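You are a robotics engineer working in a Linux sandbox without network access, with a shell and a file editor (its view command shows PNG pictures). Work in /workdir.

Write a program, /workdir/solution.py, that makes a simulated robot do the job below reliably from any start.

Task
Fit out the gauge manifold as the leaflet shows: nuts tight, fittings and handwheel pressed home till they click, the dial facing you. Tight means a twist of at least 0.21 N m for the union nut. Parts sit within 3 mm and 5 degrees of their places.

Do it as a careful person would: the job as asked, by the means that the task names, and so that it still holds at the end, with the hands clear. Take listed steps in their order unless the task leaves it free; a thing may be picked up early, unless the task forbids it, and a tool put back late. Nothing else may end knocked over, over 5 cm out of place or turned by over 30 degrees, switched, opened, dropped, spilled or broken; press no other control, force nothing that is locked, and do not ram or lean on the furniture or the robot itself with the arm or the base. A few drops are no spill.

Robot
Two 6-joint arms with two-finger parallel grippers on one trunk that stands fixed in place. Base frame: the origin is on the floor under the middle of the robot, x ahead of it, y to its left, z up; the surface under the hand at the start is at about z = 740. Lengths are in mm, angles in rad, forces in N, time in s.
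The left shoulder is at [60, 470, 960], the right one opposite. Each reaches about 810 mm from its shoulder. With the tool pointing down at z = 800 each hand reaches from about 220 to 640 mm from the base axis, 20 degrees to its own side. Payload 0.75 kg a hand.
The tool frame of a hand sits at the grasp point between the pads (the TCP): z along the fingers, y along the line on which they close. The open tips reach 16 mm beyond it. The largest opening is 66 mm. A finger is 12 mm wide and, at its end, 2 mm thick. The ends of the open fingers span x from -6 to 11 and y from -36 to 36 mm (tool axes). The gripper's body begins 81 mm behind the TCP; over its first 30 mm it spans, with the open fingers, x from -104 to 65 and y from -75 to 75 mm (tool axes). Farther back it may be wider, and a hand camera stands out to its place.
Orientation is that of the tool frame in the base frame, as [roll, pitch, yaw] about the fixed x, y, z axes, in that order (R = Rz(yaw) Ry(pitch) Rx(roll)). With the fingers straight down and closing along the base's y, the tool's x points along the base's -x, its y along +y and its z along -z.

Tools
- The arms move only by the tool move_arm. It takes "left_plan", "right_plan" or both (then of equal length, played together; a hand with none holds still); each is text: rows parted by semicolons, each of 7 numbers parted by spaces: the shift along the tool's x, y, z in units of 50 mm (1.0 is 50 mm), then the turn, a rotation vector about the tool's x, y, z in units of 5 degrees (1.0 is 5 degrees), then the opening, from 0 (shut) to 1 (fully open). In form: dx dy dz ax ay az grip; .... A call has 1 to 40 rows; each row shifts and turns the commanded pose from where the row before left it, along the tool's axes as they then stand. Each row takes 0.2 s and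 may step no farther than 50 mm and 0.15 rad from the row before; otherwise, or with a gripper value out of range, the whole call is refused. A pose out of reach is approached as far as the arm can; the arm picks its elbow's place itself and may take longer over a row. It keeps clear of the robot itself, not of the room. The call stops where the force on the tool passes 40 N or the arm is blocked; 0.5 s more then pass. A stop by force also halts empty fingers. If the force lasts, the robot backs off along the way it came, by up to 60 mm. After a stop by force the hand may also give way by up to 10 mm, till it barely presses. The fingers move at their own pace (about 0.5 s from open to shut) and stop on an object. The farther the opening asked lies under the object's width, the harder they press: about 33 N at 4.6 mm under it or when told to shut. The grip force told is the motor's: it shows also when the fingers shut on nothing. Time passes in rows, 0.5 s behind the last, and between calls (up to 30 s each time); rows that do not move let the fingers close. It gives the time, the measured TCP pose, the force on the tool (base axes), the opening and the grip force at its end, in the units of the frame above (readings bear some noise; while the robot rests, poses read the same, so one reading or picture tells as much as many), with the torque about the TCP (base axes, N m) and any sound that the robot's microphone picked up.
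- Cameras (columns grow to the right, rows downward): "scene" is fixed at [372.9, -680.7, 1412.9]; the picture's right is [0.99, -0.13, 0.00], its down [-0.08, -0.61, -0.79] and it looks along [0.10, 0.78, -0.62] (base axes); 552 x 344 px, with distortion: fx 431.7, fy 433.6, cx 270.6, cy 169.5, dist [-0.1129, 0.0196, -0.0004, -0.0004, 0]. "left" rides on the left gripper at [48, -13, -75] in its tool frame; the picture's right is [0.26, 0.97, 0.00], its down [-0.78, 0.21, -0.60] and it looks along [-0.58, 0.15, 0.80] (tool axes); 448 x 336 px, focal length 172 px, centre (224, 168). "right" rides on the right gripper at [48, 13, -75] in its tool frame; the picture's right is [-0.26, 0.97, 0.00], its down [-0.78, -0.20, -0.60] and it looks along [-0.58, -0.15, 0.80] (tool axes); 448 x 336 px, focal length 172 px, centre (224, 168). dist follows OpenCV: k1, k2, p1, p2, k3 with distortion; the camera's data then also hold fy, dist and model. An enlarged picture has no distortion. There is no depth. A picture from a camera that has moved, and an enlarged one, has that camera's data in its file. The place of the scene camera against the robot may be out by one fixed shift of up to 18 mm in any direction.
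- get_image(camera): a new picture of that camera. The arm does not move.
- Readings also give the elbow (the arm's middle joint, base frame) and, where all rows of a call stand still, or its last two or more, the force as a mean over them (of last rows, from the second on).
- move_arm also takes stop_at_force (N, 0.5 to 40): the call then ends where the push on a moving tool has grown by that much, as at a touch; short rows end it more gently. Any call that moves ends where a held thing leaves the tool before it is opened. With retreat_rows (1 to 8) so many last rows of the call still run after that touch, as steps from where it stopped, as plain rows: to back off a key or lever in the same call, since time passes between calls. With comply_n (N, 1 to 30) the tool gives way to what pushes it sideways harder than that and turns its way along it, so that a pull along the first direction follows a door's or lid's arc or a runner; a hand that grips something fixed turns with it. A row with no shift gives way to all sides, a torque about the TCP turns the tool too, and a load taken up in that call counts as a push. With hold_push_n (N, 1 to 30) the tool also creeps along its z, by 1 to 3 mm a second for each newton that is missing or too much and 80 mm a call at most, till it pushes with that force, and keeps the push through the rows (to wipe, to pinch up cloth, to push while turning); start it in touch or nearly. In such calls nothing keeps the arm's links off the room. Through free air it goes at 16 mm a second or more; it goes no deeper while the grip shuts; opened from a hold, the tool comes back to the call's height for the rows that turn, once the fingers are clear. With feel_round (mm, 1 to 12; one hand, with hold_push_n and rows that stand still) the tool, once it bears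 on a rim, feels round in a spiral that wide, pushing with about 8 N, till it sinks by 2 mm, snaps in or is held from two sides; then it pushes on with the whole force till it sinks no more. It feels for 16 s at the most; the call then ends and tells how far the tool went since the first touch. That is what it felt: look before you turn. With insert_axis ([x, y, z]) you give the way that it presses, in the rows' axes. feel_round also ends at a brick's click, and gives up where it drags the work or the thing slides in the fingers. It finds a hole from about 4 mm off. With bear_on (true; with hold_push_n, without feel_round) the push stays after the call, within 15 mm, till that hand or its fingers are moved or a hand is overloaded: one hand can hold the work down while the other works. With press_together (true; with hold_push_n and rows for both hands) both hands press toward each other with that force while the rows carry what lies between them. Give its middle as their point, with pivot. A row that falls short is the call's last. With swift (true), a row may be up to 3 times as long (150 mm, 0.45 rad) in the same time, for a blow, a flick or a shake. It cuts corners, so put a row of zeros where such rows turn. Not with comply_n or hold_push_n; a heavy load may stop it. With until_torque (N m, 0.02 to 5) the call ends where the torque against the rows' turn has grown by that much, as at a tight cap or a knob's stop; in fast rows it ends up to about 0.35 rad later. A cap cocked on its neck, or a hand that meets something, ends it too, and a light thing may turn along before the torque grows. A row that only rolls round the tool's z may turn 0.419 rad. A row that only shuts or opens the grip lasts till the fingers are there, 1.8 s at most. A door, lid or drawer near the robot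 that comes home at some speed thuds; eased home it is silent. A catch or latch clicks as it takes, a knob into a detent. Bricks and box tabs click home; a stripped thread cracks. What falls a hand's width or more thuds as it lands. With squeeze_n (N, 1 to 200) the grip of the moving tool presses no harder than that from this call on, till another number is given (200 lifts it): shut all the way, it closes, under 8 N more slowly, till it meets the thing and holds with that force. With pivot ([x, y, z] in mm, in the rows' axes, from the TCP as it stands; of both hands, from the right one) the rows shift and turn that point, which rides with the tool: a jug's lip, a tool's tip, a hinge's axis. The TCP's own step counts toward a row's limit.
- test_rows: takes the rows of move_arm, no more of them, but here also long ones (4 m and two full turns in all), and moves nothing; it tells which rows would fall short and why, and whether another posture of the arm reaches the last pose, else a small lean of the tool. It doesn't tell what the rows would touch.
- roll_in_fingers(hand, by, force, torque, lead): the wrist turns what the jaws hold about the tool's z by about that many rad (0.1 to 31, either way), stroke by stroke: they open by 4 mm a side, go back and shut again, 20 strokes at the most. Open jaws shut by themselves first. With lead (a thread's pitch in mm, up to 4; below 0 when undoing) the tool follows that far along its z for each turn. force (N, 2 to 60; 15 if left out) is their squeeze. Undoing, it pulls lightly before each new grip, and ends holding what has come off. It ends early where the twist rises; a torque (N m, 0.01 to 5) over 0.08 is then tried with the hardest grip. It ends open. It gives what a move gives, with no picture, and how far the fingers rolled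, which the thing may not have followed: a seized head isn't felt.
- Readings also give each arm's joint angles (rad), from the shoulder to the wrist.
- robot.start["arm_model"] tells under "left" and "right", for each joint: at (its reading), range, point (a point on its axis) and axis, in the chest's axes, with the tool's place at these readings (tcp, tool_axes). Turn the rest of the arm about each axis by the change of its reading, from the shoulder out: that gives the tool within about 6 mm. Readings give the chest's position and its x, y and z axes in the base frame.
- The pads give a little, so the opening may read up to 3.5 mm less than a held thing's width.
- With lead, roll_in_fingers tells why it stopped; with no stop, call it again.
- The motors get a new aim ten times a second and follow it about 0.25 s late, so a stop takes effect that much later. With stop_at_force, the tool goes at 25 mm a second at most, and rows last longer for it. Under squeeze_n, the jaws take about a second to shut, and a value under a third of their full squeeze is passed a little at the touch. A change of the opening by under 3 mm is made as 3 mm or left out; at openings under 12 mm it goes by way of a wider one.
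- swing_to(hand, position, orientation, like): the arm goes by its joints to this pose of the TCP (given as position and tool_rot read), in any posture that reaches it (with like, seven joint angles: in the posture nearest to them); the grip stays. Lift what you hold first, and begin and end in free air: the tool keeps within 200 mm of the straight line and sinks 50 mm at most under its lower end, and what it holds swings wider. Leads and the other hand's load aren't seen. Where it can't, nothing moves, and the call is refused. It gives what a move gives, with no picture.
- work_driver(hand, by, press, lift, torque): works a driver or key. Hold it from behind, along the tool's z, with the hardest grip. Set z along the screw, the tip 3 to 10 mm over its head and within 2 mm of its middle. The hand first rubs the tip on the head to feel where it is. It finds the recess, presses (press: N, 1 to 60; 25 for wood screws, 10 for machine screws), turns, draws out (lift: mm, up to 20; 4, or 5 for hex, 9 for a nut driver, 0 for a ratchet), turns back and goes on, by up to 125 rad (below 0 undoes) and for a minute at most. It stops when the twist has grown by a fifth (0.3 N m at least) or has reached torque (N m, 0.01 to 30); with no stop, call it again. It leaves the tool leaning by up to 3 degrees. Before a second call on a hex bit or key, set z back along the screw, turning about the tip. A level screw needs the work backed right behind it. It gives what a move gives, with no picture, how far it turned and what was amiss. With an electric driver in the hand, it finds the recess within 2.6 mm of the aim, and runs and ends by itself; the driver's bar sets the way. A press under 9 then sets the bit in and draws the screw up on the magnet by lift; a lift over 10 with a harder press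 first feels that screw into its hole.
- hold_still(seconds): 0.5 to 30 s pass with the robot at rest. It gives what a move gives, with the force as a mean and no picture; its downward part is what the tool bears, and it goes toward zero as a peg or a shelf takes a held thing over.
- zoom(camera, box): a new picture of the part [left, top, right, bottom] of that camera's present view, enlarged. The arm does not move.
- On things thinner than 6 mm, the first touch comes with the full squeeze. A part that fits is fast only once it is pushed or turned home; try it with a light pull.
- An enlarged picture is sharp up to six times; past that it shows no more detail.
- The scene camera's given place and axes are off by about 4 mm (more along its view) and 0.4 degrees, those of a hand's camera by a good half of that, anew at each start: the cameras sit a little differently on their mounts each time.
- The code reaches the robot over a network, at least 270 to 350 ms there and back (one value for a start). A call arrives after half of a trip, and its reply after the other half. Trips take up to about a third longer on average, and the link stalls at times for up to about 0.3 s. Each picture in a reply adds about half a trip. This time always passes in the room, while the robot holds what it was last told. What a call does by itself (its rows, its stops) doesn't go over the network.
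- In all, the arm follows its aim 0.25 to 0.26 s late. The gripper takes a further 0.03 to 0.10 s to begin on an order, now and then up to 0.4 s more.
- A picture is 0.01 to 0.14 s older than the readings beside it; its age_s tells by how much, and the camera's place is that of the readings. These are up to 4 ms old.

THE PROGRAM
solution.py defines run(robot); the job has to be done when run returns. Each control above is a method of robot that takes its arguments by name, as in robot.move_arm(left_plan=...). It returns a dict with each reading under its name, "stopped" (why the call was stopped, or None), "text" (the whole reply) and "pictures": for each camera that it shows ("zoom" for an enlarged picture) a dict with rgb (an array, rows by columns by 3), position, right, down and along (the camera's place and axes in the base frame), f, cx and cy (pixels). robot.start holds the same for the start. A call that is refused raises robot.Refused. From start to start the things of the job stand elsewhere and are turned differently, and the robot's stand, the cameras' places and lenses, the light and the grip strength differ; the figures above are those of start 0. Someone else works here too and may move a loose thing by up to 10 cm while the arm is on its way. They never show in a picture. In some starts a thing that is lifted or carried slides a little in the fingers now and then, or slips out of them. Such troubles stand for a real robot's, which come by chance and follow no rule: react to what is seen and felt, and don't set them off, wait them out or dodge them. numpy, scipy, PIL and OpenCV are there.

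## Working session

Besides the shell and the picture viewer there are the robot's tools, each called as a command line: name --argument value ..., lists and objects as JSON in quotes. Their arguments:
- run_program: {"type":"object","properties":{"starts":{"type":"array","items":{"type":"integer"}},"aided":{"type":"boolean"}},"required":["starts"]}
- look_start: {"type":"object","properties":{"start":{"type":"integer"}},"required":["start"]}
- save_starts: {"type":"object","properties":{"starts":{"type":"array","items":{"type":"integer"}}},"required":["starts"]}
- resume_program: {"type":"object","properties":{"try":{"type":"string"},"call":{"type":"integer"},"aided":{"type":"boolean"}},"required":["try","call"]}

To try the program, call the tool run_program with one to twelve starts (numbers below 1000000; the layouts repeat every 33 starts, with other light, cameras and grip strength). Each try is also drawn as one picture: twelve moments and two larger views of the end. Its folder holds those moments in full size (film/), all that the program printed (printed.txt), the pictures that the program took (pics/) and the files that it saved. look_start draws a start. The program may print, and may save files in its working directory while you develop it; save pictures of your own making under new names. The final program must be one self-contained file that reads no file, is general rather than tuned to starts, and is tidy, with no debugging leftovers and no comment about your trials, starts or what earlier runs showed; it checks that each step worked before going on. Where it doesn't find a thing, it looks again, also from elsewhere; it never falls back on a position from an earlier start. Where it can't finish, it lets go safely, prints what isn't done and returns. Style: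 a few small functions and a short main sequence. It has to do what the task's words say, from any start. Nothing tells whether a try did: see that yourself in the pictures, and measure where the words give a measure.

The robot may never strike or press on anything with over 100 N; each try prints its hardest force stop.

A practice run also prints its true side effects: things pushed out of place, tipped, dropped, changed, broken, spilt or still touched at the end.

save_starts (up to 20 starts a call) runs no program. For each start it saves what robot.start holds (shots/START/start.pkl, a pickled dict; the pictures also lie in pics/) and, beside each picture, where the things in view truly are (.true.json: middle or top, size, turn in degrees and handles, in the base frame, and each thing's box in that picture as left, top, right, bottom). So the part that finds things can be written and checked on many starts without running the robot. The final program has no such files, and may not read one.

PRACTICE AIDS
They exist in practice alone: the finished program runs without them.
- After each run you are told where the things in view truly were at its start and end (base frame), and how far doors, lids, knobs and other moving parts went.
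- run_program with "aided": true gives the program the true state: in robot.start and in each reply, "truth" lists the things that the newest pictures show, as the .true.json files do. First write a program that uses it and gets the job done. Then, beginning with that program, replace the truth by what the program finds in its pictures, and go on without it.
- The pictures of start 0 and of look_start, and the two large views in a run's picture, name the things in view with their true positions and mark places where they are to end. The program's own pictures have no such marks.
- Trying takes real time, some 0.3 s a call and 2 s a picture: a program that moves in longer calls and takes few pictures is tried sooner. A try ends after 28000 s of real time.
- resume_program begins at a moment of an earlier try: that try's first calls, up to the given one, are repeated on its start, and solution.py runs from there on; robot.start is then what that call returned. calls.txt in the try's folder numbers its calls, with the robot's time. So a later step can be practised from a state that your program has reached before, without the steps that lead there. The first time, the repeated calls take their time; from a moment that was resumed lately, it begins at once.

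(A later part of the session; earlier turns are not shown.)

```bash
cd /workdir/dev; cat src/40_cell.py src/45_plan.py
```

```text
# ---------------------------------------------------------------- the cell

COUNTS = {"ferrule": 4, "nut": 4, "handwheel": 1, **dict.fromkeys(SLOTS, 1)}
AREA = vec(-215, -420), vec(236, 245)


def undistorted(data):
    lens = np.array([[data["f"], 0, data["cx"]], [0, data.get("fy", data["f"]), data["cy"]], [0, 0, 1]])
    square = lens * [[1], [0], [1]] + [[0, 0, 0], [0, data["f"], data["cy"]], [0, 0, 0]]
    return dict(data, rgb=cv2.undistort(data["rgb"], lens, vec(*data.get("dist", [0] * 5)), None, square))


def in_slot(kind, heading=0.0):
    return upright([RACK_X, SLOTS[kind], 4.0], np.radians(heading))


class Cell:
    """Both arms and all that is known of the things on the bench."""

    def __init__(self, robot):
        self.robot = robot
        self.arms = [Arm(robot, "left"), Arm(robot, "right")]
        self.parts = [Part(kind, in_slot(kind)) for kind in SLOTS]
        self.lost = []
        self.active = None

    def solids(self, *but):
        held = [arm.held for arm in self.arms]
        return fixture_solids() + [s for part in self.parts if part not in (*but, *held) for s in part.solids()]

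    def obstacles(self, *but):
        """All solids, with the bench and the leaflet that leans behind the rack."""
        edge = max([215] + [part.foot[0] + 38 for part in self.parts if part.standing])
        leaflet = [solid(edge + 100 + 0.45 * z, -60, z, 280, 100, 400) for z in range(0, 280, 25)]
        return np.array(self.solids(*but) + leaflet + [solid(0, 0, -100, 0, 1000, 1000)])

    def spare(self, kind):
        return [part for part in self.parts if part.kind == kind and not part.fitted]

    def occupant(self, place):
        """The loose part that is on or over a place on the manifold, if any."""
        return next((part for part in self.parts if not part.fitted and part.middle[2] > 40
                     and np.hypot(*(part.middle - place)[:2]) < 22), None)

    def missing(self):
        return [kind for kind, count in COUNTS.items() if sum(part.kind == kind for part in self.parts) < count]

    def lose(self, part):
        self.parts.remove(part)
        self.lost.append(part)

    # Getting about.

    @staticmethod
    def parked(arm):
        waist = arm.calibration[3]
        return Pose(arm.shoulder + rot_z(waist) @ vec(200, -70 * arm.side, 20), attitude(np.degrees(waist), 0))

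    def travel(self, arm, goal, opening=None):
        """Take an arm to a pose, with the other one out of its way, setting its fingers before it comes down."""
        if self.active not in (None, arm):
            self.travel(self.active, self.parked(self.active))
        self.active = arm
        over, down = route(arm, goal, self.obstacles(), opening)
        if opening not in (None, arm.opening):
            arm.drive(over)
            arm.grip(opening)
            over = []
        arm.drive(over + down)

    def views_of(self, arm, target, ways, ahead=0.3):
        """High tool poses, by yaw, tilt and distance, that have room and show the target clear of the fingers."""
        for yaw, tilt, distance in ways:
            R = attitude(arm.heading_to(target) + yaw * arm.side, tilt)
            view = Pose(target - R @ (distance * arm.eye.R @ unit(vec(0, -ahead, 1)) + arm.eye.p), R)
            view = arm.within_reach(view.shifted(UP * max(0, 160 - view.p[2])), 575)
            if np.isfinite(strain(arm, view)) and room_for(arm, row_of([view]), FULL_OPENING, self.obstacles()) > 6:
                yield view

    # Finding the manifold.

    def overviews(self):
        """Pictures in the base frame: the scene camera's, then each hand's from several sides."""
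        yield Picture(undistorted(self.robot.start["pictures"]["scene"]))
        yield Picture(undistorted(self.robot.get_image(camera="scene")["pictures"]["scene"]))
        for arm in self.arms:
            for yaw, tilt in ((-35, 0), (-60, 0), (-45, -20), (-10, 0), (0, 0)):
                arm.swing(Pose(self.parked(arm).p, attitude(yaw * arm.side, tilt)))
                yield arm.picture()

    def find_manifold(self):
        for arm in self.arms:
            arm.measure_mount()
            arm.place_in(upright([0, 0, 0]))
            arm.swing(self.parked(arm))
            arm.swing_exactly(self.parked(arm))
        manifold = next(filter(None, map(guess_manifold, self.overviews())), None)
        if not manifold:
            raise Failed("the manifold was not found")
        for arm in self.arms:
            arm.place_in(manifold)

    def calibrate(self, arm):
        """Let an arm learn where it stands from views of the manifold."""
        ways = (0, 5, 300), (-35, 15, 260), (0, 35, 250), (35, 15, 240), (15, -5, 220)
        for view in (view for y in (10, -15, -40) for view in self.views_of(arm, vec(20, y * arm.side, 30), ways)):
            with suppress(Upset):
                self.travel(arm, view)
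            if not arm.sightings and (better := guess_manifold(arm.picture(), 0)) and np.linalg.norm(better.p) < 150:
                arm.place_in(arm.manifold @ better)
            arm.sight(arm.picture(), self.solids())
            if len(arm.sightings) == len(ways):
                return
        raise Failed(f"the {arm.name} arm could not make out the manifold")

    # Finding the parts.

    def identify(self, arm, spot):
        """Look closely at a spot on the bench, and take note of the part that is there."""
        fallen = {part.kind for part in self.lost}
        pic, finds = arm.picture(spot, 85 if fallen & set(SLOTS) else 42), []
        for kind in COUNTS:
            for tilt in RESTS[kind] if kind in fallen else [0] * (kind not in SLOTS):
                fit = locate_part(pic, kind, rest_guesses(kind, tilt, spot), self.solids())
                part = Part(kind, fit.pose)
                if fit.found >= 45 and fit.share > 0.68 and looks_right(pic, part):
                    finds.append((fit.merit, part))
        if finds:
            self.note(max(finds, key=lambda find: find[0])[1])

    def note(self, part):
        self.parts = [known for known in self.parts if known.fitted or known.kind != part.kind
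                      or np.linalg.norm(known.middle - part.middle) > 13] + [part]
        self.lost = [gone for gone in self.lost if gone.kind in self.missing()]

    def scan(self, arm):
        """Take note of the parts in an arm's view that were not known."""
        pic, tried = arm.picture(), []
        arm.sight(pic, self.solids())
        for part in self.lost:
            for pose in [part.pose] + [in_slot(kind) for kind in SLOTS if kind == part.kind]:
                if part in self.lost and pic.shows(pic.project(pose.p)) and self.look_at(arm, back := Part(part.kind, pose)):
                    self.note(back)
        for uv in strange_spots(pic, self.solids()):
            spot = pic.on_level(uv, 10)
            known = [s for part in self.parts for s in part.solids()] + tried
            if (self.missing() and (AREA[0] < spot[:2]).all() and (spot[:2] < AREA[1]).all()
                    and np.linalg.norm(spot - pic.pose.p) < 450 and distances(spot, known).min() > 9):
                tried.append(solid(*spot[:2], 0, 20))
                self.identify(arm, spot)
        return pic

    def search(self):
        """Look over the bench, always where least has been seen, until no part is missing."""
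        pic, solids = self.scan(self.active), self.solids()
        spots = lattice(*(np.arange(low, high, 18) for low, high in zip(*AREA)), [8])
        spots = spots[distances(spots, solids).min(1) > 6]
        last = self.lost[-1].foot if self.lost else vec(0, 0, 0)
        promise = np.exp(-np.linalg.norm(spots - last, axis=1) / (70 if self.lost else 250))
        views = [(arm, view) for arm in self.arms
                 for target in lattice([-120, 20, 170], arm.side * vec(160, 20, -110) - 30, [0])
                 for view in self.views_of(arm, target, [(-30, 0, 290), (30, 0, 290), (0, 25, 290)], 0.45)]
        seen = np.array([in_view(pic, view @ arm.eye, spots, solids) for arm, view in views])
        for _ in range(20):
            if not self.missing():
                return
            best = np.argmax(seen @ promise * [2 if arm is self.active else 1 for arm, _ in views])
            promise[seen[best]] *= 0.1
            seen[best] = False
            arm, view = views[best]
            with suppress(Upset):
                self.travel(arm, view, FULL_OPENING)
                self.scan(arm)

    def inspect(self, arm, part):
        """Measure a part from where the arm is or else from where it shows best; tell whether it is there."""
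        pic, points, solids = arm.picture(), part.pose @ hull_points(part.kind), self.solids(part)
        arm.sight(pic, self.solids())
        if self.look_at(arm, part):
            return True
        views = self.views_of(arm, part.middle, product((0, -40, 40, -80, 80), (0, 20, 40), [240]))
        if view := max(views, key=lambda view: in_view(pic, view @ arm.eye, points, solids).mean(), default=None):
            self.travel(arm, view, FULL_OPENING)
            arm.sight(arm.picture(), self.solids())
        return self.look_at(arm, part)

    def look_at(self, arm, part):
        """Measure a part that should be at about its known pose; tell whether it is there."""
        frame = part.pose @ upright(UP * 10)
        if part.standing and part.foot[2] > 2.5:
            spread = spread_in(frame, part.pose, [1, 1, 2], [2.5, 2.5, spin_doubt(part.kind, 5)])
        elif abs(part.pose.R[2, 2]) > 0.97:
            spread = spread_in(frame, part.pose, [4, 4, 1], [0.7, 0.7, spin_doubt(part.kind)])
        else:
            spread = spread_in(upright(part.middle), part.pose, [5, 5, 2], [3, 3, 7])
        pic = arm.picture(part.middle, middle_of(part.kind)[2] + 20)
        fit = locate_part(pic, part.kind, [(part.pose, spread)], self.solids(part))
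        if fit.found >= 35 and fit.share > 0.62:
            part.pose = fit.pose
            return True
        return False


# ---------------------------------------------------------------- planning

# Where each part is gripped: its width and the middle of that band; then heights for the fingertips with their costs.
GRIPS = {"ferrule": (16, 6, {6.5: 0, 8: 50}), "nut": (32, 9.2, {4: 0, 8: 6, 11: 12, 13: 18, 14.5: 60}),
         "handwheel": (32, 17.5, {8: 0, 12: 6, 16: 12, 19: 50}), "hose": (18, 46, {39: 0, 43: 6}),
         "vent": (25, 63, {54: 0, 60: 6}), "sensor": (30, 64, {53: 0, 62: 6, 74: 12}), "dial": (49, 71.3, {})}
FINGER_GAP, FINGER_EDGE = 4.5, vec(8, 0, TIP_Z)
COSTLY, FIRM_PUSH = 200.0, 32.0
STAND = solid(-320, 0, 0, 842, 500, 1000)


def opening_for(kind):
    return GRIPS[kind][0] + 2 * FINGER_GAP


def side_hold(tilt, height, ahead=0.0):
    """The tool's pose in the frame of a round part, with its fingertips down to a height."""
    R, lean = attitude(0, tilt), np.sin(np.radians(tilt))
    return Pose(vec(ahead + 3.4 * lean, 0, height + 4.85 * abs(lean)) - R @ vec(PAD_X, 0, TIP_Z), R)


def centred_hold(R, height, depth):
    """The tool's pose with its fingertips so deep beyond a point on the part's axis."""
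    return Pose(UP * height - R @ vec(PAD_X, 0, TIP_Z - depth), R)


def rim_hold(yaw, tilt):
    """The tool's pose in the dial's frame, with the pads on the rim of its case."""
    x, y, z = attitude(yaw, tilt).T
    across = unit(np.cross(z, [1, 0, 0]))
    across *= np.copysign(1, across @ y)
    return centred_hold(np.column_stack([np.cross(across, z), across, z]), GRIPS["dial"][1], 9)


@cache
def holds(kind):
    """All ways to hold a kind of part: their costs, and the tool's poses in the part's frame."""
    _, middle, heights = GRIPS[kind]
    if kind == "dial":
        ways = [(0, rim_hold(yaw, tilt)) for tilt in range(-136, 137, 4) for yaw in range(-180, 180, 8)]
    else:
        ways = [(cost + 3 * abs(ahead), side_hold(tilt, height, ahead)) for height, cost in heights.items()
                for tilt in (*range(-66, 0, 6), *range(0, 70, 2)) for ahead in ((0, -3, 3) if tilt > 0 else (0,))]
        ways += [(3, centred_hold(attitude(0, tilt), middle, 3.5)) for tilt in range(72, 290, 6)]
    return np.array([cost for cost, _ in ways]), row_of([pose for _, pose in ways])


def row_of(poses):
    return Pose(np.array([pose.p for pose in poses]), np.array([pose.R for pose in poses]))


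def spun(kind, frame, hold):
    """Tool poses (hold, spin) for a row of holds, at all spins about the part's axis that make no difference."""
    spins = np.radians([0] if kind == "dial" else np.arange(0, 360, 5))
    return frame @ Pose(np.zeros(3), rot_z(spins)) @ hold[:, None]


def way_out(pose):
    """The steepest way up along which open fingers slide off what lies between them."""
    closing = pose.R[..., 1]
    return unit(UP - closing * closing[..., 2:] + 1e-9)


def strain(arm, poses):
    """A cost for the arm's posture; infinite out of reach, near the joints' limits and with the tool too flat."""
    flat = Pose(poses.p.reshape(-1, 3), poses.R.reshape(-1, 3, 3))
    _, lean, _, twist, pitch, roll = np.abs(arm.joints_for(flat)).T
    stretch, tilt = arm.stretch(flat), np.degrees(np.arccos(np.clip(-flat.R[:, 2, 2], -1, 1)))
    leverage = 1 / np.sqrt(np.maximum(1 - (stretch / (UPPER_ARM + FOREARM)) ** 2, 1e-4))
    cost = 0.5 * tilt + 15 * np.abs(flat.R[:, 2, 1]) + 2 * twist + 2 * roll + 14 * np.maximum(0, leverage - 2.2)
    cost += 3 * sum((np.linalg.norm(flat.p - pose.p, axis=1) < 12) & ((flat.R * pose.R).sum((1, 2)) > 2.96)
                    for pose in arm.shunned) ** 2
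    possible = (stretch < 600) & (tilt < 69) & (lean < 1.17) & (abs(pitch - 1.15) < 0.9) & (twist < 1.5) & (roll < 2.8)
    return np.where(possible, cost, np.inf).reshape(poses.p.shape[:-1])


def room_for(arm, poses, width, solids):
    """For a row of tool poses, the clearance of the fingers, or of the rest of the arm beyond a margin."""
    fingers, body = hand_points(round(width), arm.side)
    joints = arm.joints_for(poses)
    forearm = arm.shoulder + np.linspace(*links(joints + arm.calibration[3:9])[0][2:4], 12, axis=1)
    as_read = forward(joints).shifted(SHOULDERS[arm.name])
    room = np.min([clearance(forearm, solids, 60) - 38, clearance(poses @ body, solids, 23) - 3,
                   clearance(as_read @ np.vstack([body, fingers[::6]]), [STAND])], 0)
    if (free := room > -2).any():
        room[free] = np.minimum(room[free], clearance(poses[free] @ fingers, solids))
    return room


def best_spin(arm, kind, poses, costs, solids, limit):
    """The cost and pose of the best of these tool poses that has room and costs less than the limit."""
    best, order = (limit, None), np.argsort(costs)
    for some in np.split(order, [2, 10]):
        some = some[costs[some] < best[0]]
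        if len(some):
            room = room_for(arm, poses[some], opening_for(kind), solids)
            if room.max() > 0:
                raised = poses[some].shifted(25 * way_out(poses[some]))
                room = np.minimum(room, room_for(arm, raised, opening_for(kind), solids))
            total = np.where(room > 0, costs[some] + 2 * np.maximum(0, 4 - room) ** 2, np.inf)
            if total.min() < best[0]:
                best = total.min(), poses[some[total.argmin()]]
    return best


@dataclass
class Seat:
    """A place for a part: its pose there, how far over that it enters, and the most that it is pushed with."""
    pose: Pose
    entry: float = 0.0
    force: float = 2.0
    clicks: bool = False


@dataclass
class Carry:
    cost: float
    arm: Arm
    part: Part
    seat: Seat
    pick: Pose
    place: Pose


def cheapest(carries):
    return min(filter(None, carries), key=lambda carry: carry.cost, default=None)


def plan_canted(cell, part, seat, cant, limit, solids):
    """The cheapest carry that begins with the hand canted to one side; the part aligns with the pads as they close."""
    base, hold = holds(part.kind)
    base, best = base + (14 + 2 * abs(cant)) * (cant != 0), None
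    base, hold = base[base < limit], hold[base < limit]
    if not len(base):
        return None
    picks = spun(part.kind, part.pose, hold @ Pose(PAD, turn(vec(np.radians(cant), 0, 0))) @ upright(-PAD))
    places = spun(part.kind, seat.pose, hold)
    ways = [(arm, strain(arm, picks), strain(arm, places)) for arm in cell.arms]
    bounds = np.array([base + first.min(1) + second.min(1) for _, first, second in ways])
    for a, h in zip(*np.unravel_index(np.argsort(bounds, None), bounds.shape)):
        if bounds[a, h] >= limit:
            break
        arm, first, second = ways[a]
        taking, pick = best_spin(arm, part.kind, picks[h], first[h], solids, limit - base[h] - second[h].min())
        if pick:
            putting, place = best_spin(arm, part.kind, places[h], second[h], solids, limit - base[h] - taking)
            if place:
                best = Carry(base[h] + taking + putting, arm, part, seat, pick, place)
                limit = best.cost - 1
    return best


def plan_carry(cell, part, seat, limit=COSTLY, solids=None):
    """The cheapest way for one arm to take a part and put it on a seat, if any costs less than the limit."""
    solids, best = cell.obstacles(part) if solids is None else solids, None
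    for cant in (0,) if part.kind in SLOTS else (0, 8, -8, 16, -16):
        best = plan_canted(cell, part, seat, cant, best.cost - 1 if best else limit, solids) or best
    return best


def free_spot(cell, part):
    """A clear place on the bench that both arms reach well."""
    spots = lattice(np.arange(-150, -79, 10), np.arange(-240, 180, 10), [0])
    room = distances(spots + 5 * UP, cell.solids(part)).min(1) - middle_of(part.kind)[2]
    far = np.max([np.linalg.norm((spots - arm.shoulder)[:, :2], axis=1) for arm in cell.arms], 0)
    return spots[np.argmin(far.clip(540) - 8 * room.clip(None, 40))]


def way_stations(cell, part):
    """For each of a part's rests, upright first, the seats where it can be put down to be taken anew."""
    spot = free_spot(cell, part)
    for tilt in RESTS[part.kind]:
        yield [Seat(resting(part.kind, tilt, heading, spot)) for heading in range(0, 360, 30 if tilt % 180 else 360)]


def plan_removal(cell, part, *gone):
    """The cheapest way to take a part and hold it over a free spot, as if some other parts were gone."""
    aloft = Seat(Pose(free_spot(cell, part) + 60 * UP, part.pose.R))
    return plan_carry(cell, part, aloft, solids=cell.obstacles(part, *gone))


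def plan_detour(cell, parts, seat, stations):
    """The cheapest first carry by way of one of the stations, with the onward carry's cost added."""
    best = None
    for station in stations:
        onward = plan_carry(cell, Part(parts[0].kind, station.pose), seat, best.cost if best else COSTLY,
                            cell.obstacles(*parts[:1 if len(parts) == 1 else 0]))
        for part in parts if onward else []:
            if carry := plan_carry(cell, part, station, min(COSTLY, best.cost - onward.cost) if best else COSTLY):
                carry.cost += onward.cost
                best = carry
    return best


def plan_rescue(cell, kind, seat):
    """A carry for a small part that would be harder to get at once this seat is filled."""
    for part in cell.parts:
        if not part.fitted and part.kind not in SLOTS and np.hypot(*(part.foot - seat.pose.p)[:2]) < 150:
            station = next(way_stations(cell, part))[0]
            now = plan_carry(cell, part, station)
            later = np.vstack([cell.obstacles(part), Part(kind, seat.pose).solids()])
            if now and not plan_carry(cell, part, station, max(40, now.cost + 6), later):
                return part.kind == kind and plan_carry(cell, part, seat, now.cost + 25) or now
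    return None


def plan_staging(cell, parts, seat):
    """A carry to a way station from which the seat can be reached, or else to one where the part is better off."""
    parts = [part for part in parts if plan_removal(cell, part)]
    rests = list(way_stations(cell, parts[0])) if parts else []
    for stations in rests:
        if carry := plan_detour(cell, parts, seat, stations):
            return carry
    for stations in rests:
        if carry := cheapest(plan_carry(cell, part, station) for part in parts for station in stations
                             if station.pose.R[2, 2] > part.pose.R[2, 2] + 0.2
                             or np.linalg.norm(station.pose @ middle_of(part.kind) - part.middle) > 40):
            return carry
    return None


def plan_clearing(cell, part):
    """A carry that takes one of the fewest other parts away that keep the hands from this one."""
    near = [other for other in cell.parts
            if not other.fitted and other is not part and np.linalg.norm(other.middle - part.middle) < 190]
    for count in (1, 2, 3) if plan_removal(cell, part, *near) else ():
        ways = [(carry.cost + 30 * any(other.kind == "dial" for other in others), others)
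                for others in combinations(near, count) if (carry := plan_removal(cell, part, *others))]
        for other in (other for _, others in sorted(ways, key=lambda way: way[0]) for other in others):
            if carry := plan_staging(cell, [other], seat_for(other.kind)):
                return carry
    return None


def plan_next(cell, kind, seat):
    """The next carry toward filling a seat: straight there, to a way station, or of a part that is in the way."""
    spare, direct, occupant = cell.spare(kind), None, cell.occupant(seat.pose.p)
    if occupant:
        seat = seat if occupant in spare else next(way_stations(cell, occupant))[0]
        spare = [occupant]
    for part in spare:
        direct = plan_carry(cell, part, seat, direct.cost if direct else COSTLY) or direct
    if direct and (direct.cost < 50 or kind in SLOTS or occupant):
        return direct
    if direct:
        detour = plan_detour(cell, spare, seat, next(way_stations(cell, spare[0])))
        return detour if detour and detour.cost + 15 < direct.cost else direct
    carry = plan_staging(cell, spare, seat) or next(filter(None, (plan_clearing(cell, part) for part in spare)), None)
    if not carry:
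        raise Failed(f"no arm can get at the {spare[0].kind}")
    return carry


def seat_for(kind, port=None):
    """A part's seat on the manifold."""
    if kind == "handwheel":
        return Seat(upright([0, VALVE_Y, 49.5]), 12.5, 20, clicks=True)
    if kind in PORTS:
        return Seat(upright([0, PORTS[kind], 38.0]), 28.2, 8 if kind == "dial" else 15, clicks=True)
    height, entry, force = {"ferrule": (50.7, 5.3, 30), "nut": (51.7, 5.3, 6)}[kind]
    return Seat(upright([0, PORTS[port or "dial"], height]), entry, force)


def plan_press(cell, part, seat):
    """The arm and pose that best have the edge of the shut fingertips on the top of a part on its seat."""
    top, best = Pose(2 * middle_of(part.kind), np.eye(3)), (COSTLY, None, None)
    touches = row_of([top @ Pose(FINGER_EDGE, attitude(0, tilt).T).inv() for tilt in range(6, 60, 3)])
    poses = spun(None, seat.pose, touches)
    poses = Pose(poses.p.reshape(-1, 3), poses.R.reshape(-1, 3, 3))
    for arm in cell.arms:
        costs = strain(arm, poses)
        cost, pose = best_spin(arm, "ferrule", poses, costs, cell.obstacles(part), min(best[0], costs.min() + 15))
        best = (cost, arm, pose) if pose else best
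    if not best[1]:
        raise Failed(f"no arm can press on the {part.kind}")
    return best[1:]


def plan_strokes(cell, nut):
    """The arm, its hold on the nut and the first and last turn of that hold that screw the nut best."""
    solids, best = cell.obstacles(nut), (-np.inf, None)
    for arm in cell.arms:
        spins = np.radians(arm.heading_to(nut.foot) + np.arange(-85, 86, 5))
        for tilt in range(0, 48, 4):
            hold, run = side_hold(tilt, 4, -PAD_X * np.cos(np.radians(tilt)) ** 8), []
            poses = Pose(nut.foot, rot_z(spins)) @ hold
            free = (strain(arm, poses) < 21 + 0.5 * tilt) & (room_for(arm, poses, opening_for("nut"), solids) > 2)
            for spin, usable in zip(spins, free):
                run = run + [spin] if usable else []
                merit = min(5 * len(run), 175) - 2.5 * tilt
                if len(run) > 6 and merit > best[0]:
                    best = merit, (arm, hold, run[-1], run[0])
    if not best[1]:
        raise Failed("no arm can turn the nut")
    return best[1]


def path_room(arm, path, solids, width):
    """The least clearance along a path of joint angles."""
    poses = arm.tool_at(np.array(path))
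    room = room_for(arm, poses, width, solids).min()
    return min(room, clearance(poses @ arm.grasp @ hull_points(arm.held.kind), solids).min()) if arm.held else room


def route(arm, goal, solids, opening):
    """Joint angles that lead up and across, and then down to the goal, as low as leaves good room."""
    start, best = arm.pose, (-1.0, None)
    width = max(arm.width, arm.opening)
    cramped = min(0, path_room(arm, [arm.q], solids, width))
    for height, slant in product(range(0, 290, 20), (0, 0.4)):
        over = [pose.shifted(max(height - pose.p[2], rise) * (UP - slant * unit((pose.p - arm.shoulder) * [1, 1, 0])))
                for pose, rise in ((start, 0), (goal, 10))]
        over = [arm.within_reach(pose, 601) for pose in over]
        across = by_joints(*map(arm.joints_for, over))
        up, down = arm.straight(over[0], 25), arm.straight(goal, 10, over[1])
        room = min(path_room(arm, up, solids, width) + 3 - cramped, path_room(arm, across, solids, width) - 6,
                   path_room(arm, across[-1:] + down, solids, opening or width) + 3) - 2 * slant
        if room > best[0] + 1:
            best = room, (up + across, down)
        if room > 7:
            break
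    if not best[1]:
        raise Upset("there is no free way")
    return best[1]
```

```bash
cd /workdir/dev; cat src/50_moves.py src/60_main.py; cat ed.py; cat par.sh; cat t_sim.py
```

```text
# ---------------------------------------------------------------- handling

THREAD_PITCH, TIGHT_NUT_Z = 1.5, 47.7
NUDGES = [vec(0, 0, 0), vec(0, 0, 0), vec(0.9, 0, 0), vec(-0.9, 0, 0), vec(0, 0.9, 0), vec(0, -0.9, 0)]


def matched(kind, pose, onto):
    """The pose `onto` of a part, spun about its axis to be most like `pose` unless its facing matters."""
    return onto if kind == "dial" else Pose(onto.p, turn(np.cross(pose.R[:, 2], onto.R[:, 2])) @ pose.R)


def take_hold(cell, carry):
    """Look at the part from just over it, then grip it."""
    arm, part, planned = carry.arm, carry.part, carry.part.pose
    way, top = way_out(carry.pick), (planned @ hull_points(part.kind))[:, 2].max()
    over = carry.pick.shifted(way * np.clip(top + 10 - (carry.pick @ PAD)[2], 16, 32))
    cell.travel(arm, over, opening_for(part.kind))
    if not cell.inspect(arm, part):
        cell.lose(part)
        raise Upset(f"the {part.kind} is not where it was")
    goal = matched(part.kind, planned, part.pose) @ planned.inv() @ carry.pick
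    if np.linalg.norm(goal.p - carry.pick.p) > 5:
        raise Upset(f"the {part.kind} has shifted")
    if arm.opening != opening_for(part.kind):
        cell.travel(arm, over, opening_for(part.kind))
        arm.sight(arm.picture(), cell.solids())
    arm.lower(Pose(goal.p, carry.pick.R) if depth_in_hole(part) else goal, PAD, 0.8, way)
    arm.grip(0)
    if abs(arm.width + 1.5 - GRIPS[part.kind][0]) > 5:
        cell.lose(part)
        raise Upset(f"the fingers did not close on the {part.kind}")
    arm.held, arm.grasp = part, arm.pose.inv() @ part.pose
    if part.kind != "dial":
        across = arm.grasp.R[:, 2]
        arm.grasp = Pose(PAD, turn(np.cross(across, unit(across * [1, 0, 1])))) @ arm.grasp.shifted(-PAD)
    arm.grasp.p[1] -= (arm.grasp @ (UP * GRIPS[part.kind][1]))[1]


def lift(arm):
    arm.held.pose = arm.pose @ arm.grasp
    if depth := depth_in_hole(arm.held):
        draw_out(arm, depth)
    arm.go(arm.pose.shifted(UP * 12), step=6)
    arm.look_in_hand()


def depth_in_hole(part):
    """How deep a fitting's stem stands in the rack or in a port."""
    rim = 25 if abs(part.foot[0] - RACK_X) < 8 else 66 if abs(part.foot[0]) < 8 else 0
    return max(0, rim - part.foot[2]) if part.kind in SLOTS and part.standing else 0


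def draw_out(arm, depth):
    """Lift the held fitting out of its hole in short steps, pulling a little harder where it binds."""
    foot = (arm.pose @ arm.grasp).p
    point = arm.pose.inv() @ (arm.pose @ arm.grasp @ (UP * GRIPS[arm.held.kind][1]))
    start, pull, height = arm.pose.shifted((foot - arm.pose @ point) * [1, 1, 0]), 0.0, 0.0
    for _ in range(40):
        before, height = height, arm.press(start, point, -pull, -4.0)
        pull = pull + 1.5 if height - before < 1.5 else pull / 2
        if height > depth + 2:
            return
        if pull > 12:
            break
    release(arm)
    raise Upset("a fitting is stuck in its hole")


def aim(arm, place, seat):
    """The tool's pose, near the planned one, that has the held part on its seat."""
    return matched(arm.held.kind, place @ arm.grasp, seat.pose) @ arm.grasp.inv()


def push_home(arm, goal, point, seat, limit):
    """Push a part down, gently till it has entered, then harder as it sticks; tell whether it got home."""
    force, height, clicks = 0.0, seat.entry + 2, arm.clicks
    with suppress(Upset):
        for _ in range(80):
            before, height = height, arm.press(goal, point, force, 1.0 if height > seat.entry - 3 else 2.5)
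            most = min(limit, 3 if height > seat.entry - 1.2 else 8 if height < 1 and not seat.clicks else np.inf)
            stuck, drift = before - height < 0.4, np.hypot(*(arm.pose @ point - goal @ point)[:2])
            if arm.clicks > clicks or height < -2.5 or stuck and force >= most or drift > 3.5 + 2 * seat.clicks:
                break
            force = min(max(most, force), force + stuck * max(1.0, force / 5))
    arm.ease()
    return height < 3.5 and (arm.clicks > clicks or force >= FIRM_PUSH) if seat.clicks else height < 2


def seat_held(arm, goal, seat):
    """Push the held part in and let go if it will stay there; tell whether it got home, or None if it is still held."""
    part, home = arm.held, push_home(arm, goal, arm.grasp.p, seat, seat.force)
    height = (arm.pose @ arm.grasp).p[2] - seat.pose.p[2]
    if not home and height > 0.5 * seat.entry:
        return None
    release(arm)
    part.pose = matched(part.kind, part.pose, seat.pose).shifted(UP * max(0, height) * (not home))
    return home


def put(cell, arm, place, seat):
    """Bring the held part to its seat and let go of it there; tell whether it got home."""
    cell.travel(arm, aim(arm, place, seat).shifted(UP * (seat.entry + 14)))
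    for nudge in NUDGES:
        arm.sight(arm.picture(), cell.solids())
        arm.look_in_hand()
        goal = aim(arm, place, seat).shifted(nudge)
        arm.lower(goal.shifted(UP * (seat.entry + 2)), arm.grasp.p, 0.5 if seat.entry else 3)
        if (home := seat_held(arm, goal, seat)) is not None:
            return home
        arm.go(goal.shifted(UP * (seat.entry + 10)), step=4)
    raise Upset(f"the {arm.held.kind} does not go in")


def press_on(cell, part, seat):
    """Press a part that stands in its seat home with the shut fingertips; tell whether it got there."""
    arm, goal = plan_press(cell, part, seat)
    high = part.foot[2] - seat.pose.p[2]
    cell.travel(arm, goal.shifted(UP * (high + 16)), opening_for("ferrule"))
    arm.sight(arm.picture(), cell.solids())
    arm.grip(0)
    arm.lower(goal.shifted(UP * (high + 2.5)), FINGER_EDGE, 0.7)
    home = push_home(arm, goal, FINGER_EDGE, seat, FIRM_PUSH)
    arm.go(goal.shifted(UP * (high + 16)), step=6)
    arm.grip(opening_for(part.kind))
    part.pose = part.pose.shifted(-UP * high * home)
    return home


def release(arm):
    part, arm.held = arm.held, None
    part.pose = arm.pose @ arm.grasp
    arm.grip(opening_for(part.kind))
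    arm.go(arm.pose.shifted(way_out(arm.pose) * 22), step=8)


def astray(part, seat):
    """How far a part is shifted (mm) and turned (degrees) from its seat."""
    return matched(part.kind, part.pose, seat.pose).minus(part.pose) * np.repeat([1, np.degrees(1)], 3)


def entered(part, seat):
    """Whether a part stands well down in its seat."""
    off = part.foot - seat.pose.p
    return part.standing and np.hypot(*off[:2]) < 2.5 and off[2] < 0.7 * seat.entry


def deliver(cell, arm, place, seat):
    """Lift the held part and put it on its seat, beginning anew after an upset as long as it is held."""
    for tries_left in (2, 1, 0):
        try:
            lift(arm)
            return put(cell, arm, place, seat)
        except Upset:
            if not (tries_left and arm.holding):
                raise


def carry_out(cell, carry):
    """Do one carry; tell whether the part was then seen to sit on its seat."""
    arm, part, seat = carry.arm, carry.part, carry.seat
    take_hold(cell, carry)
    home = seat_held(arm, aim(arm, arm.pose, seat), seat) if entered(part, seat) else None
    if home is None:
        home = deliver(cell, arm, carry.place, seat)
    if seat.clicks and not home and cell.inspect(arm, part) and entered(part, seat) and abs(astray(part, seat)[5]) < 2.5:
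        home = press_on(cell, part, seat)
    if not cell.inspect(cell.active, part):
        cell.lose(part)
        return False
    return home and (np.linalg.norm(astray(part, seat).reshape(2, 3), axis=1) < [2.8, 4.5]).all()


def lay_aside(cell, arm, anyhow):
    """Put the held part down on the bench or back in the rack; if it won't go so, then just as it is held."""
    part, hold = arm.held, row_of([arm.grasp.inv()])
    as_held = Pose(free_spot(cell, part), (arm.pose @ arm.grasp).R)
    seats = [] if anyhow else [seat for stations in way_stations(cell, part) for seat in stations]
    if part.kind in SLOTS and not anyhow:
        seats.append(Seat(in_slot(part.kind), 21, 5))
    for seat in seats + [Seat(as_held.shifted(-UP * (as_held @ hull_points(part.kind))[:, 2].min()))]:
        poses = spun(part.kind, seat.pose, hold)[0]
        _, place = best_spin(arm, part.kind, poses, strain(arm, poses), cell.obstacles(), COSTLY)
        if place:
            return deliver(cell, arm, place, seat)
    raise Failed(f"there is no place to put the {part.kind} down")


def recover(cell):
    """After an upset, free the working hand and raise it."""
    arm = cell.active
    for attempt in range(3):
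        with suppress(Upset):
            if arm.held and not arm.holding:
                arm.held.pose = arm.pose @ arm.grasp
                cell.lose(arm.held)
                arm.held = None
            if arm.held:
                lay_aside(cell, arm, anyhow=attempt > 0)
            arm.grip(max(arm.opening, arm.width + 2 * FINGER_GAP * (arm.opening == 0)))
            arm.go(arm.within_reach(arm.pose.shifted(way_out(arm.pose) * np.clip(110 - arm.pose.p[2], 0, 40))), step=10)
            return
    raise Failed("the hand could not be freed")


def is_tight(twists):
    """Whether the twist has peaked, or has stayed high while the pads slid round the nut."""
    return sum(twist > 0.38 for twist in twists[-3:]) >= 2 or sum(twist > 0.25 for twist in twists[-16:]) >= 10


def turn_stroke(arm, nut, span, twists):
    """Turn the gripped nut by up to `span` degrees and tell how far; near its seat go by steps and note the twist."""
    start, angle = arm.pose, 0.0

    def joints_at(degrees):
        return arm.joints_for(start.swung(nut.foot, -np.radians(degrees)).shifted(-UP * THREAD_PITCH * degrees / 360))

    if nut.foot[2] - THREAD_PITCH * span / 360 > TIGHT_NUT_Z + 0.7:
        arm.drive([joints_at(degrees) for degrees in np.linspace(0, span, int(span / 7) + 2)[1:]], push=3, until_torque=0.3)
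        return np.degrees(-arm.pose.minus(start)[5]) % 360
    while angle < span - 2 and not is_tight(twists):
        angle = min(angle + (4 if max(twists[-3:], default=0) > 0.2 else 13), span)
        arm.drive([joints_at(angle)], push=3)
        twists.append(arm.twist)
    return angle


def screw(cell, nut):
    """Screw a nut down, stroke by stroke, till the wrist feels that it is tight; tell whether it then sits low."""
    arm, hold, first, last = plan_strokes(cell, nut)
    spin, turned, twists = (first + last) / 2, 0.0, []
    cell.travel(arm, (upright(nut.foot, spin) @ hold).shifted(UP * 22), opening_for("nut"))
    arm.sight(arm.picture(), cell.solids())
    arm.lower(upright(nut.foot, spin) @ hold, PAD, 1.5)
    while not is_tight(twists):
        if turned > 1600:
            raise Failed("a nut does not come tight")
        spins = np.linspace(spin, first, 2 + int(np.degrees(abs(first - spin)) / 7))[1:]
        arm.drive([arm.joints_for(upright(nut.foot, spin) @ hold) for spin in spins])
        arm.settle(upright(nut.foot, first) @ hold, PAD, 1.2)
        arm.grip(0)
        if abs(arm.width + 1.5 - GRIPS["nut"][0]) > 3:
            raise Upset("the fingers did not close on the nut")
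        angle = turn_stroke(arm, nut, np.degrees(first - last), twists)
        spin, turned = first - np.radians(angle), turned + angle
        nut.foot[2] = max(TIGHT_NUT_Z, nut.foot[2] - THREAD_PITCH * angle / 360)
        arm.ease()
        arm.grip(opening_for("nut"))
    arm.go(arm.pose.shifted(UP * 22), step=8)
    seen = Part("nut", upright(nut.foot))
    return cell.inspect(arm, seen) and seen.foot[2] < TIGHT_NUT_Z + 2


# ---------------------------------------------------------------- the job

STEPS = ([(kind, port) for kind in ("ferrule", "nut") for port in PORTS]
         + [(kind, None) for kind in ("hose", "vent", "dial", "sensor", "handwheel")])


def persist(cell, attempt, what, tries=14):
    """Repeat an attempt until it succeeds, recovering from upsets."""
    for _ in range(tries):
        try:
            if result := attempt():
                return result
        except Upset:
            recover(cell)
    raise Failed(f"{what} did not succeed")


def advance(cell, kind, seat):
    """Do the next carry toward filling a seat; give the part once it sits there."""
    if cell.lost or not cell.spare(kind):
        cell.search()
    if not cell.spare(kind):
        raise Failed(f"no {kind} was found")
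    carry = plan_rescue(cell, kind, seat) or plan_next(cell, kind, seat)
    carry.arm.shunned += [carry.pick, carry.place]
    if carry_out(cell, carry):
        carry.arm.shunned.clear()
        if carry.seat is seat:
            carry.part.pose, carry.part.fitted = upright(seat.pose.p), True
            return carry.part


def do_step(cell, kind, port):
    seat = seat_for(kind, port)
    part = persist(cell, lambda: advance(cell, kind, seat), f"fitting the {kind}")
    if kind == "nut":
        persist(cell, lambda: screw(cell, part), "tightening a nut", 3)


def withdraw(cell):
    """Let go of whatever is held and take the hands clear."""
    if cell.active:
        with suppress(Failed):
            persist(cell, lambda: cell.active.held and recover(cell) or True, "letting go", 2)
        with suppress(Failed):
            persist(cell, lambda: cell.travel(cell.active, cell.parked(cell.active)) or True, "parking", 3)


def run(robot):
    cell, steps = Cell(robot), list(STEPS)
    try:
        cell.find_manifold()
        for arm in cell.arms:
            cell.calibrate(arm)
        cell.search()
        while steps:
            do_step(cell, *steps[0])
            steps.pop(0)
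    except (Failed, robot.Refused) as reason:
        print(f"Stopped: {reason}. Not done:", ", ".join(f"{kind} ({port} port)" if port else kind for kind, port in steps))
    withdraw(cell)
def sub(f,*pairs):
    s=open('/workdir/dev/src/'+f).read()
    for a,b in pairs:
        assert s.count(a)==1,(f,a,s.count(a))
        s=s.replace(a,b)
    open('/workdir/dev/src/'+f,'w').write(s)
def between(f,a,b,new):
    s=open('/workdir/dev/src/'+f).read(); i=s.index(a); j=s.index(b,i+1) if b else len(s)
    open('/workdir/dev/src/'+f,'w').write(s[:i]+new+s[j:])
#!/bin/bash
export OMP_NUM_THREADS=1 OPENBLAS_NUM_THREADS=1
timeout 570 python3 t_sim.py $1 > /tmp/s1.txt 2>&1 &
timeout 570 python3 t_sim.py $2 > /tmp/s2.txt 2>&1; wait; cat /tmp/s1.txt /tmp/s2.txt | cut -c1-${3:-420}
"""Kinematic dry run of the whole program (no physics, no vision): t_sim.py layout... ; layout>=100 = random mix; >=10000 also drops."""
from t_plan import *
import sol,collections
POOL=None
def pool():
    global POOL
    if POOL is None:
        POOL=[layout(i) for i in range(20)]; POOL=[(M,[(p.kind,p.foot) for p in c.parts[4:]]) for c,M in POOL]
    return POOL
def make(st):
    rng=np.random.default_rng(st)
    if st<100:
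        c,M=layout(st)
    else:
        c,_=layout(0); M=pool()[rng.integers(20)][0]; c.parts=c.parts[:4]
        for a in c.arms: a.place_in(upright(M))
    while c.missing():
        kind=c.missing()[0]; M0,ps=pool()[rng.integers(20)]; f=ps[rng.integers(len(ps))][1]+np.r_[rng.normal(size=2)*12,0]
        r=SHAPES[kind][-1][-1]
        if distances(f+8*UP,c.solids()).min()>r+3 and distances(f+8*UP,c.solids()[len(fixture_solids()):]).min()>r+14 and 225<f[0]+M[0]<690 and f[0]<226 and -400<f[1]<226 and np.hypot(*(f+M)[:2])<720: c.parts.append(Part(kind,upright(f)))
    for a in c.arms:
        a.calibration[3:9]=np.radians(rng.normal(size=6)*[1,.6,.6,2,1.2,2]); a.q=a.joints_for(c.parked(a))
    c.active=c.arms[1]; return c,M,rng
OUT=[]; G={}
def drive(a,path,push=None,**k):
    Q=np.array(path); G['calls']+=1
    if len(Q):
        if Q[:,1].max()>1.2: OUT.append('LEAN%.2f'%Q[:,1].max())
        f,b=hand_points(round(a.width),a.side); d=clearance(forward(Q).shifted(SHOULDERS[a.name])@np.vstack([f,b]),[solid(-325,0,0,835,500,1000)]).min()
        if d<3: OUT.append('STAND%.0f'%d)
        if Q[:,4].min()<0.12: OUT.append('PITCH%.2f'%Q[:,4].min())
        if np.abs(Q[:,[3,5]]).max()>3.0: OUT.append('ROLL')
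        if np.abs(np.diff(np.vstack([a.q,Q]),axis=0)).max()>0.6: OUT.append('JUMP%.1f'%np.abs(np.diff(np.vstack([a.q,Q]),axis=0)).max())
        a.q=Q[-1]
    if a.held and G['drop'] and len(Q)>8 and G['rng'].random()<G['drop']:
        a.width=0; raise Upset('slip')
Arm.drive=drive
def grip(a,o):
    a.opening=a.width=o
    if o==0:
        p=min(G['c'].parts,key=lambda p:np.linalg.norm(p.pose@(UP*GRIPS[p.kind][1])-a.pose@PAD)+99*(p.fitted and p.kind!='nut')); a.width=GRIPS[p.kind][0]-1.5
Arm.grip=grip; Arm.look_in_hand=lambda a:None; Arm.sight=lambda *a:None
def picture(a,*r):
    p=Picture(a.robot.start['pictures'][a.name],a.pose@a.eye) if not hasattr(a,'_p') else a._p; a._p=p; p.pose=a.pose@a.eye; return p
Arm.picture=picture
def look_at(c,a,p):
    return (~hidden((a.pose@a.eye).p,p.pose@hull_points(p.kind),c.solids(p,*[x for x in c.parts if np.linalg.norm(x.foot-p.foot)<12]))).mean()>0.3 or a.opening==66
Cell.look_at=look_at
def search(c):
    rng=G['rng']
    for p in c.lost:
        for k in range(999):
            n=Part(p.kind,resting(p.kind,rng.choice(RESTS[p.kind]),rng.uniform(0,360),p.middle+np.r_[rng.normal(size=2)*(15+k/5),0]))
            if distances(n.pose@hull_points(p.kind),c.solids()).min()>1 and n.middle[0]<200: break
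        c.parts.append(n); OUT.append('drop %s%s t%.0f'%(p.kind,n.middle[:2].round(),np.degrees(np.arccos(n.pose.R[2,2]))))
    c.lost=[]
Cell.search=search
def push_home(a,goal,point,seat,limit):
    a.go(goal); return not seat.clicks or limit>=32 or G['rng'].random()<.3
sol.push_home=push_home
def turn_stroke(a,nut,span,tw):
    start=a.pose; a.drive([a.joints_for(start.swung(nut.foot,-np.radians(d))) for d in np.linspace(0,span,20)]); tw+=[.5]; nut.foot[2]=TIGHT_NUT_Z; return span
sol.turn_stroke=turn_stroke
_i=Failed.__init__
def fi(s,*a): _i(s,*a); a[0]=='slip' or OUT.append('!'+a[0])
Failed.__init__=fi
_co=sol.carry_out
def co(c,k):
    G['n']+=1; S=c.obstacles(k.part); r=room_for(k.arm,row_of([k.pick,k.place]),opening_for(k.part.kind),S)
    if G['loud'] or abs(k.pick.R[2,1])>.1 and k.part.standing or r[0]<1.5 or r[1]<1 or k.arm.stretch(k.pick)>588 or k.arm.stretch(k.place)>580 or -k.pick.R[2,2]<.55 or k.part.kind in SLOTS and not k.seat.clicks:
        OUT.append('%s%s %s c%.0f t%.0f/%.0f r%.1f/%.1f s%.0f/%.0f%s'%(k.part.kind[:3],k.part.middle[:2].round().astype(int).tolist(),k.arm.name[0],np.degrees(np.arcsin(k.pick.R[2,1])),*np.degrees(np.arccos([-k.pick.R[2,2],-k.place.R[2,2]])),*r,k.arm.stretch(k.pick),k.arm.stretch(k.place),'' if k.seat.entry else '>st'))
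    return _co(c,k)
sol.carry_out=co
def sim(st,loud=False):
    c,M,rng=make(st); OUT.clear(); G.update(c=c,rng=rng,n=0,calls=0,drop=.15*(st>=10000),loud=loud); t0=time.time(); res='ok'
    try:
        for step in STEPS: do_step(c,*step)
    except Failed as e: res='FAIL'; OUT.append(str([(p.kind[:3],*p.middle[:2].round().astype(int).tolist()) for p in c.parts if not p.fitted]))
    withdraw(c); o=[k+('x%d'%n if n>1 else '') for k,n in collections.Counter(OUT).items()]
    print(st,res,M[:2].astype(int),G['n'],'%.0fs'%(time.time()-t0),' | '.join(o),flush=True); return c
if __name__=='__main__':
    for a in sys.argv[1:]:
        lo,hi=(list(map(int,a.split('-')))*2)[:2]
        for st in range(lo,hi+1): sim(st)
```

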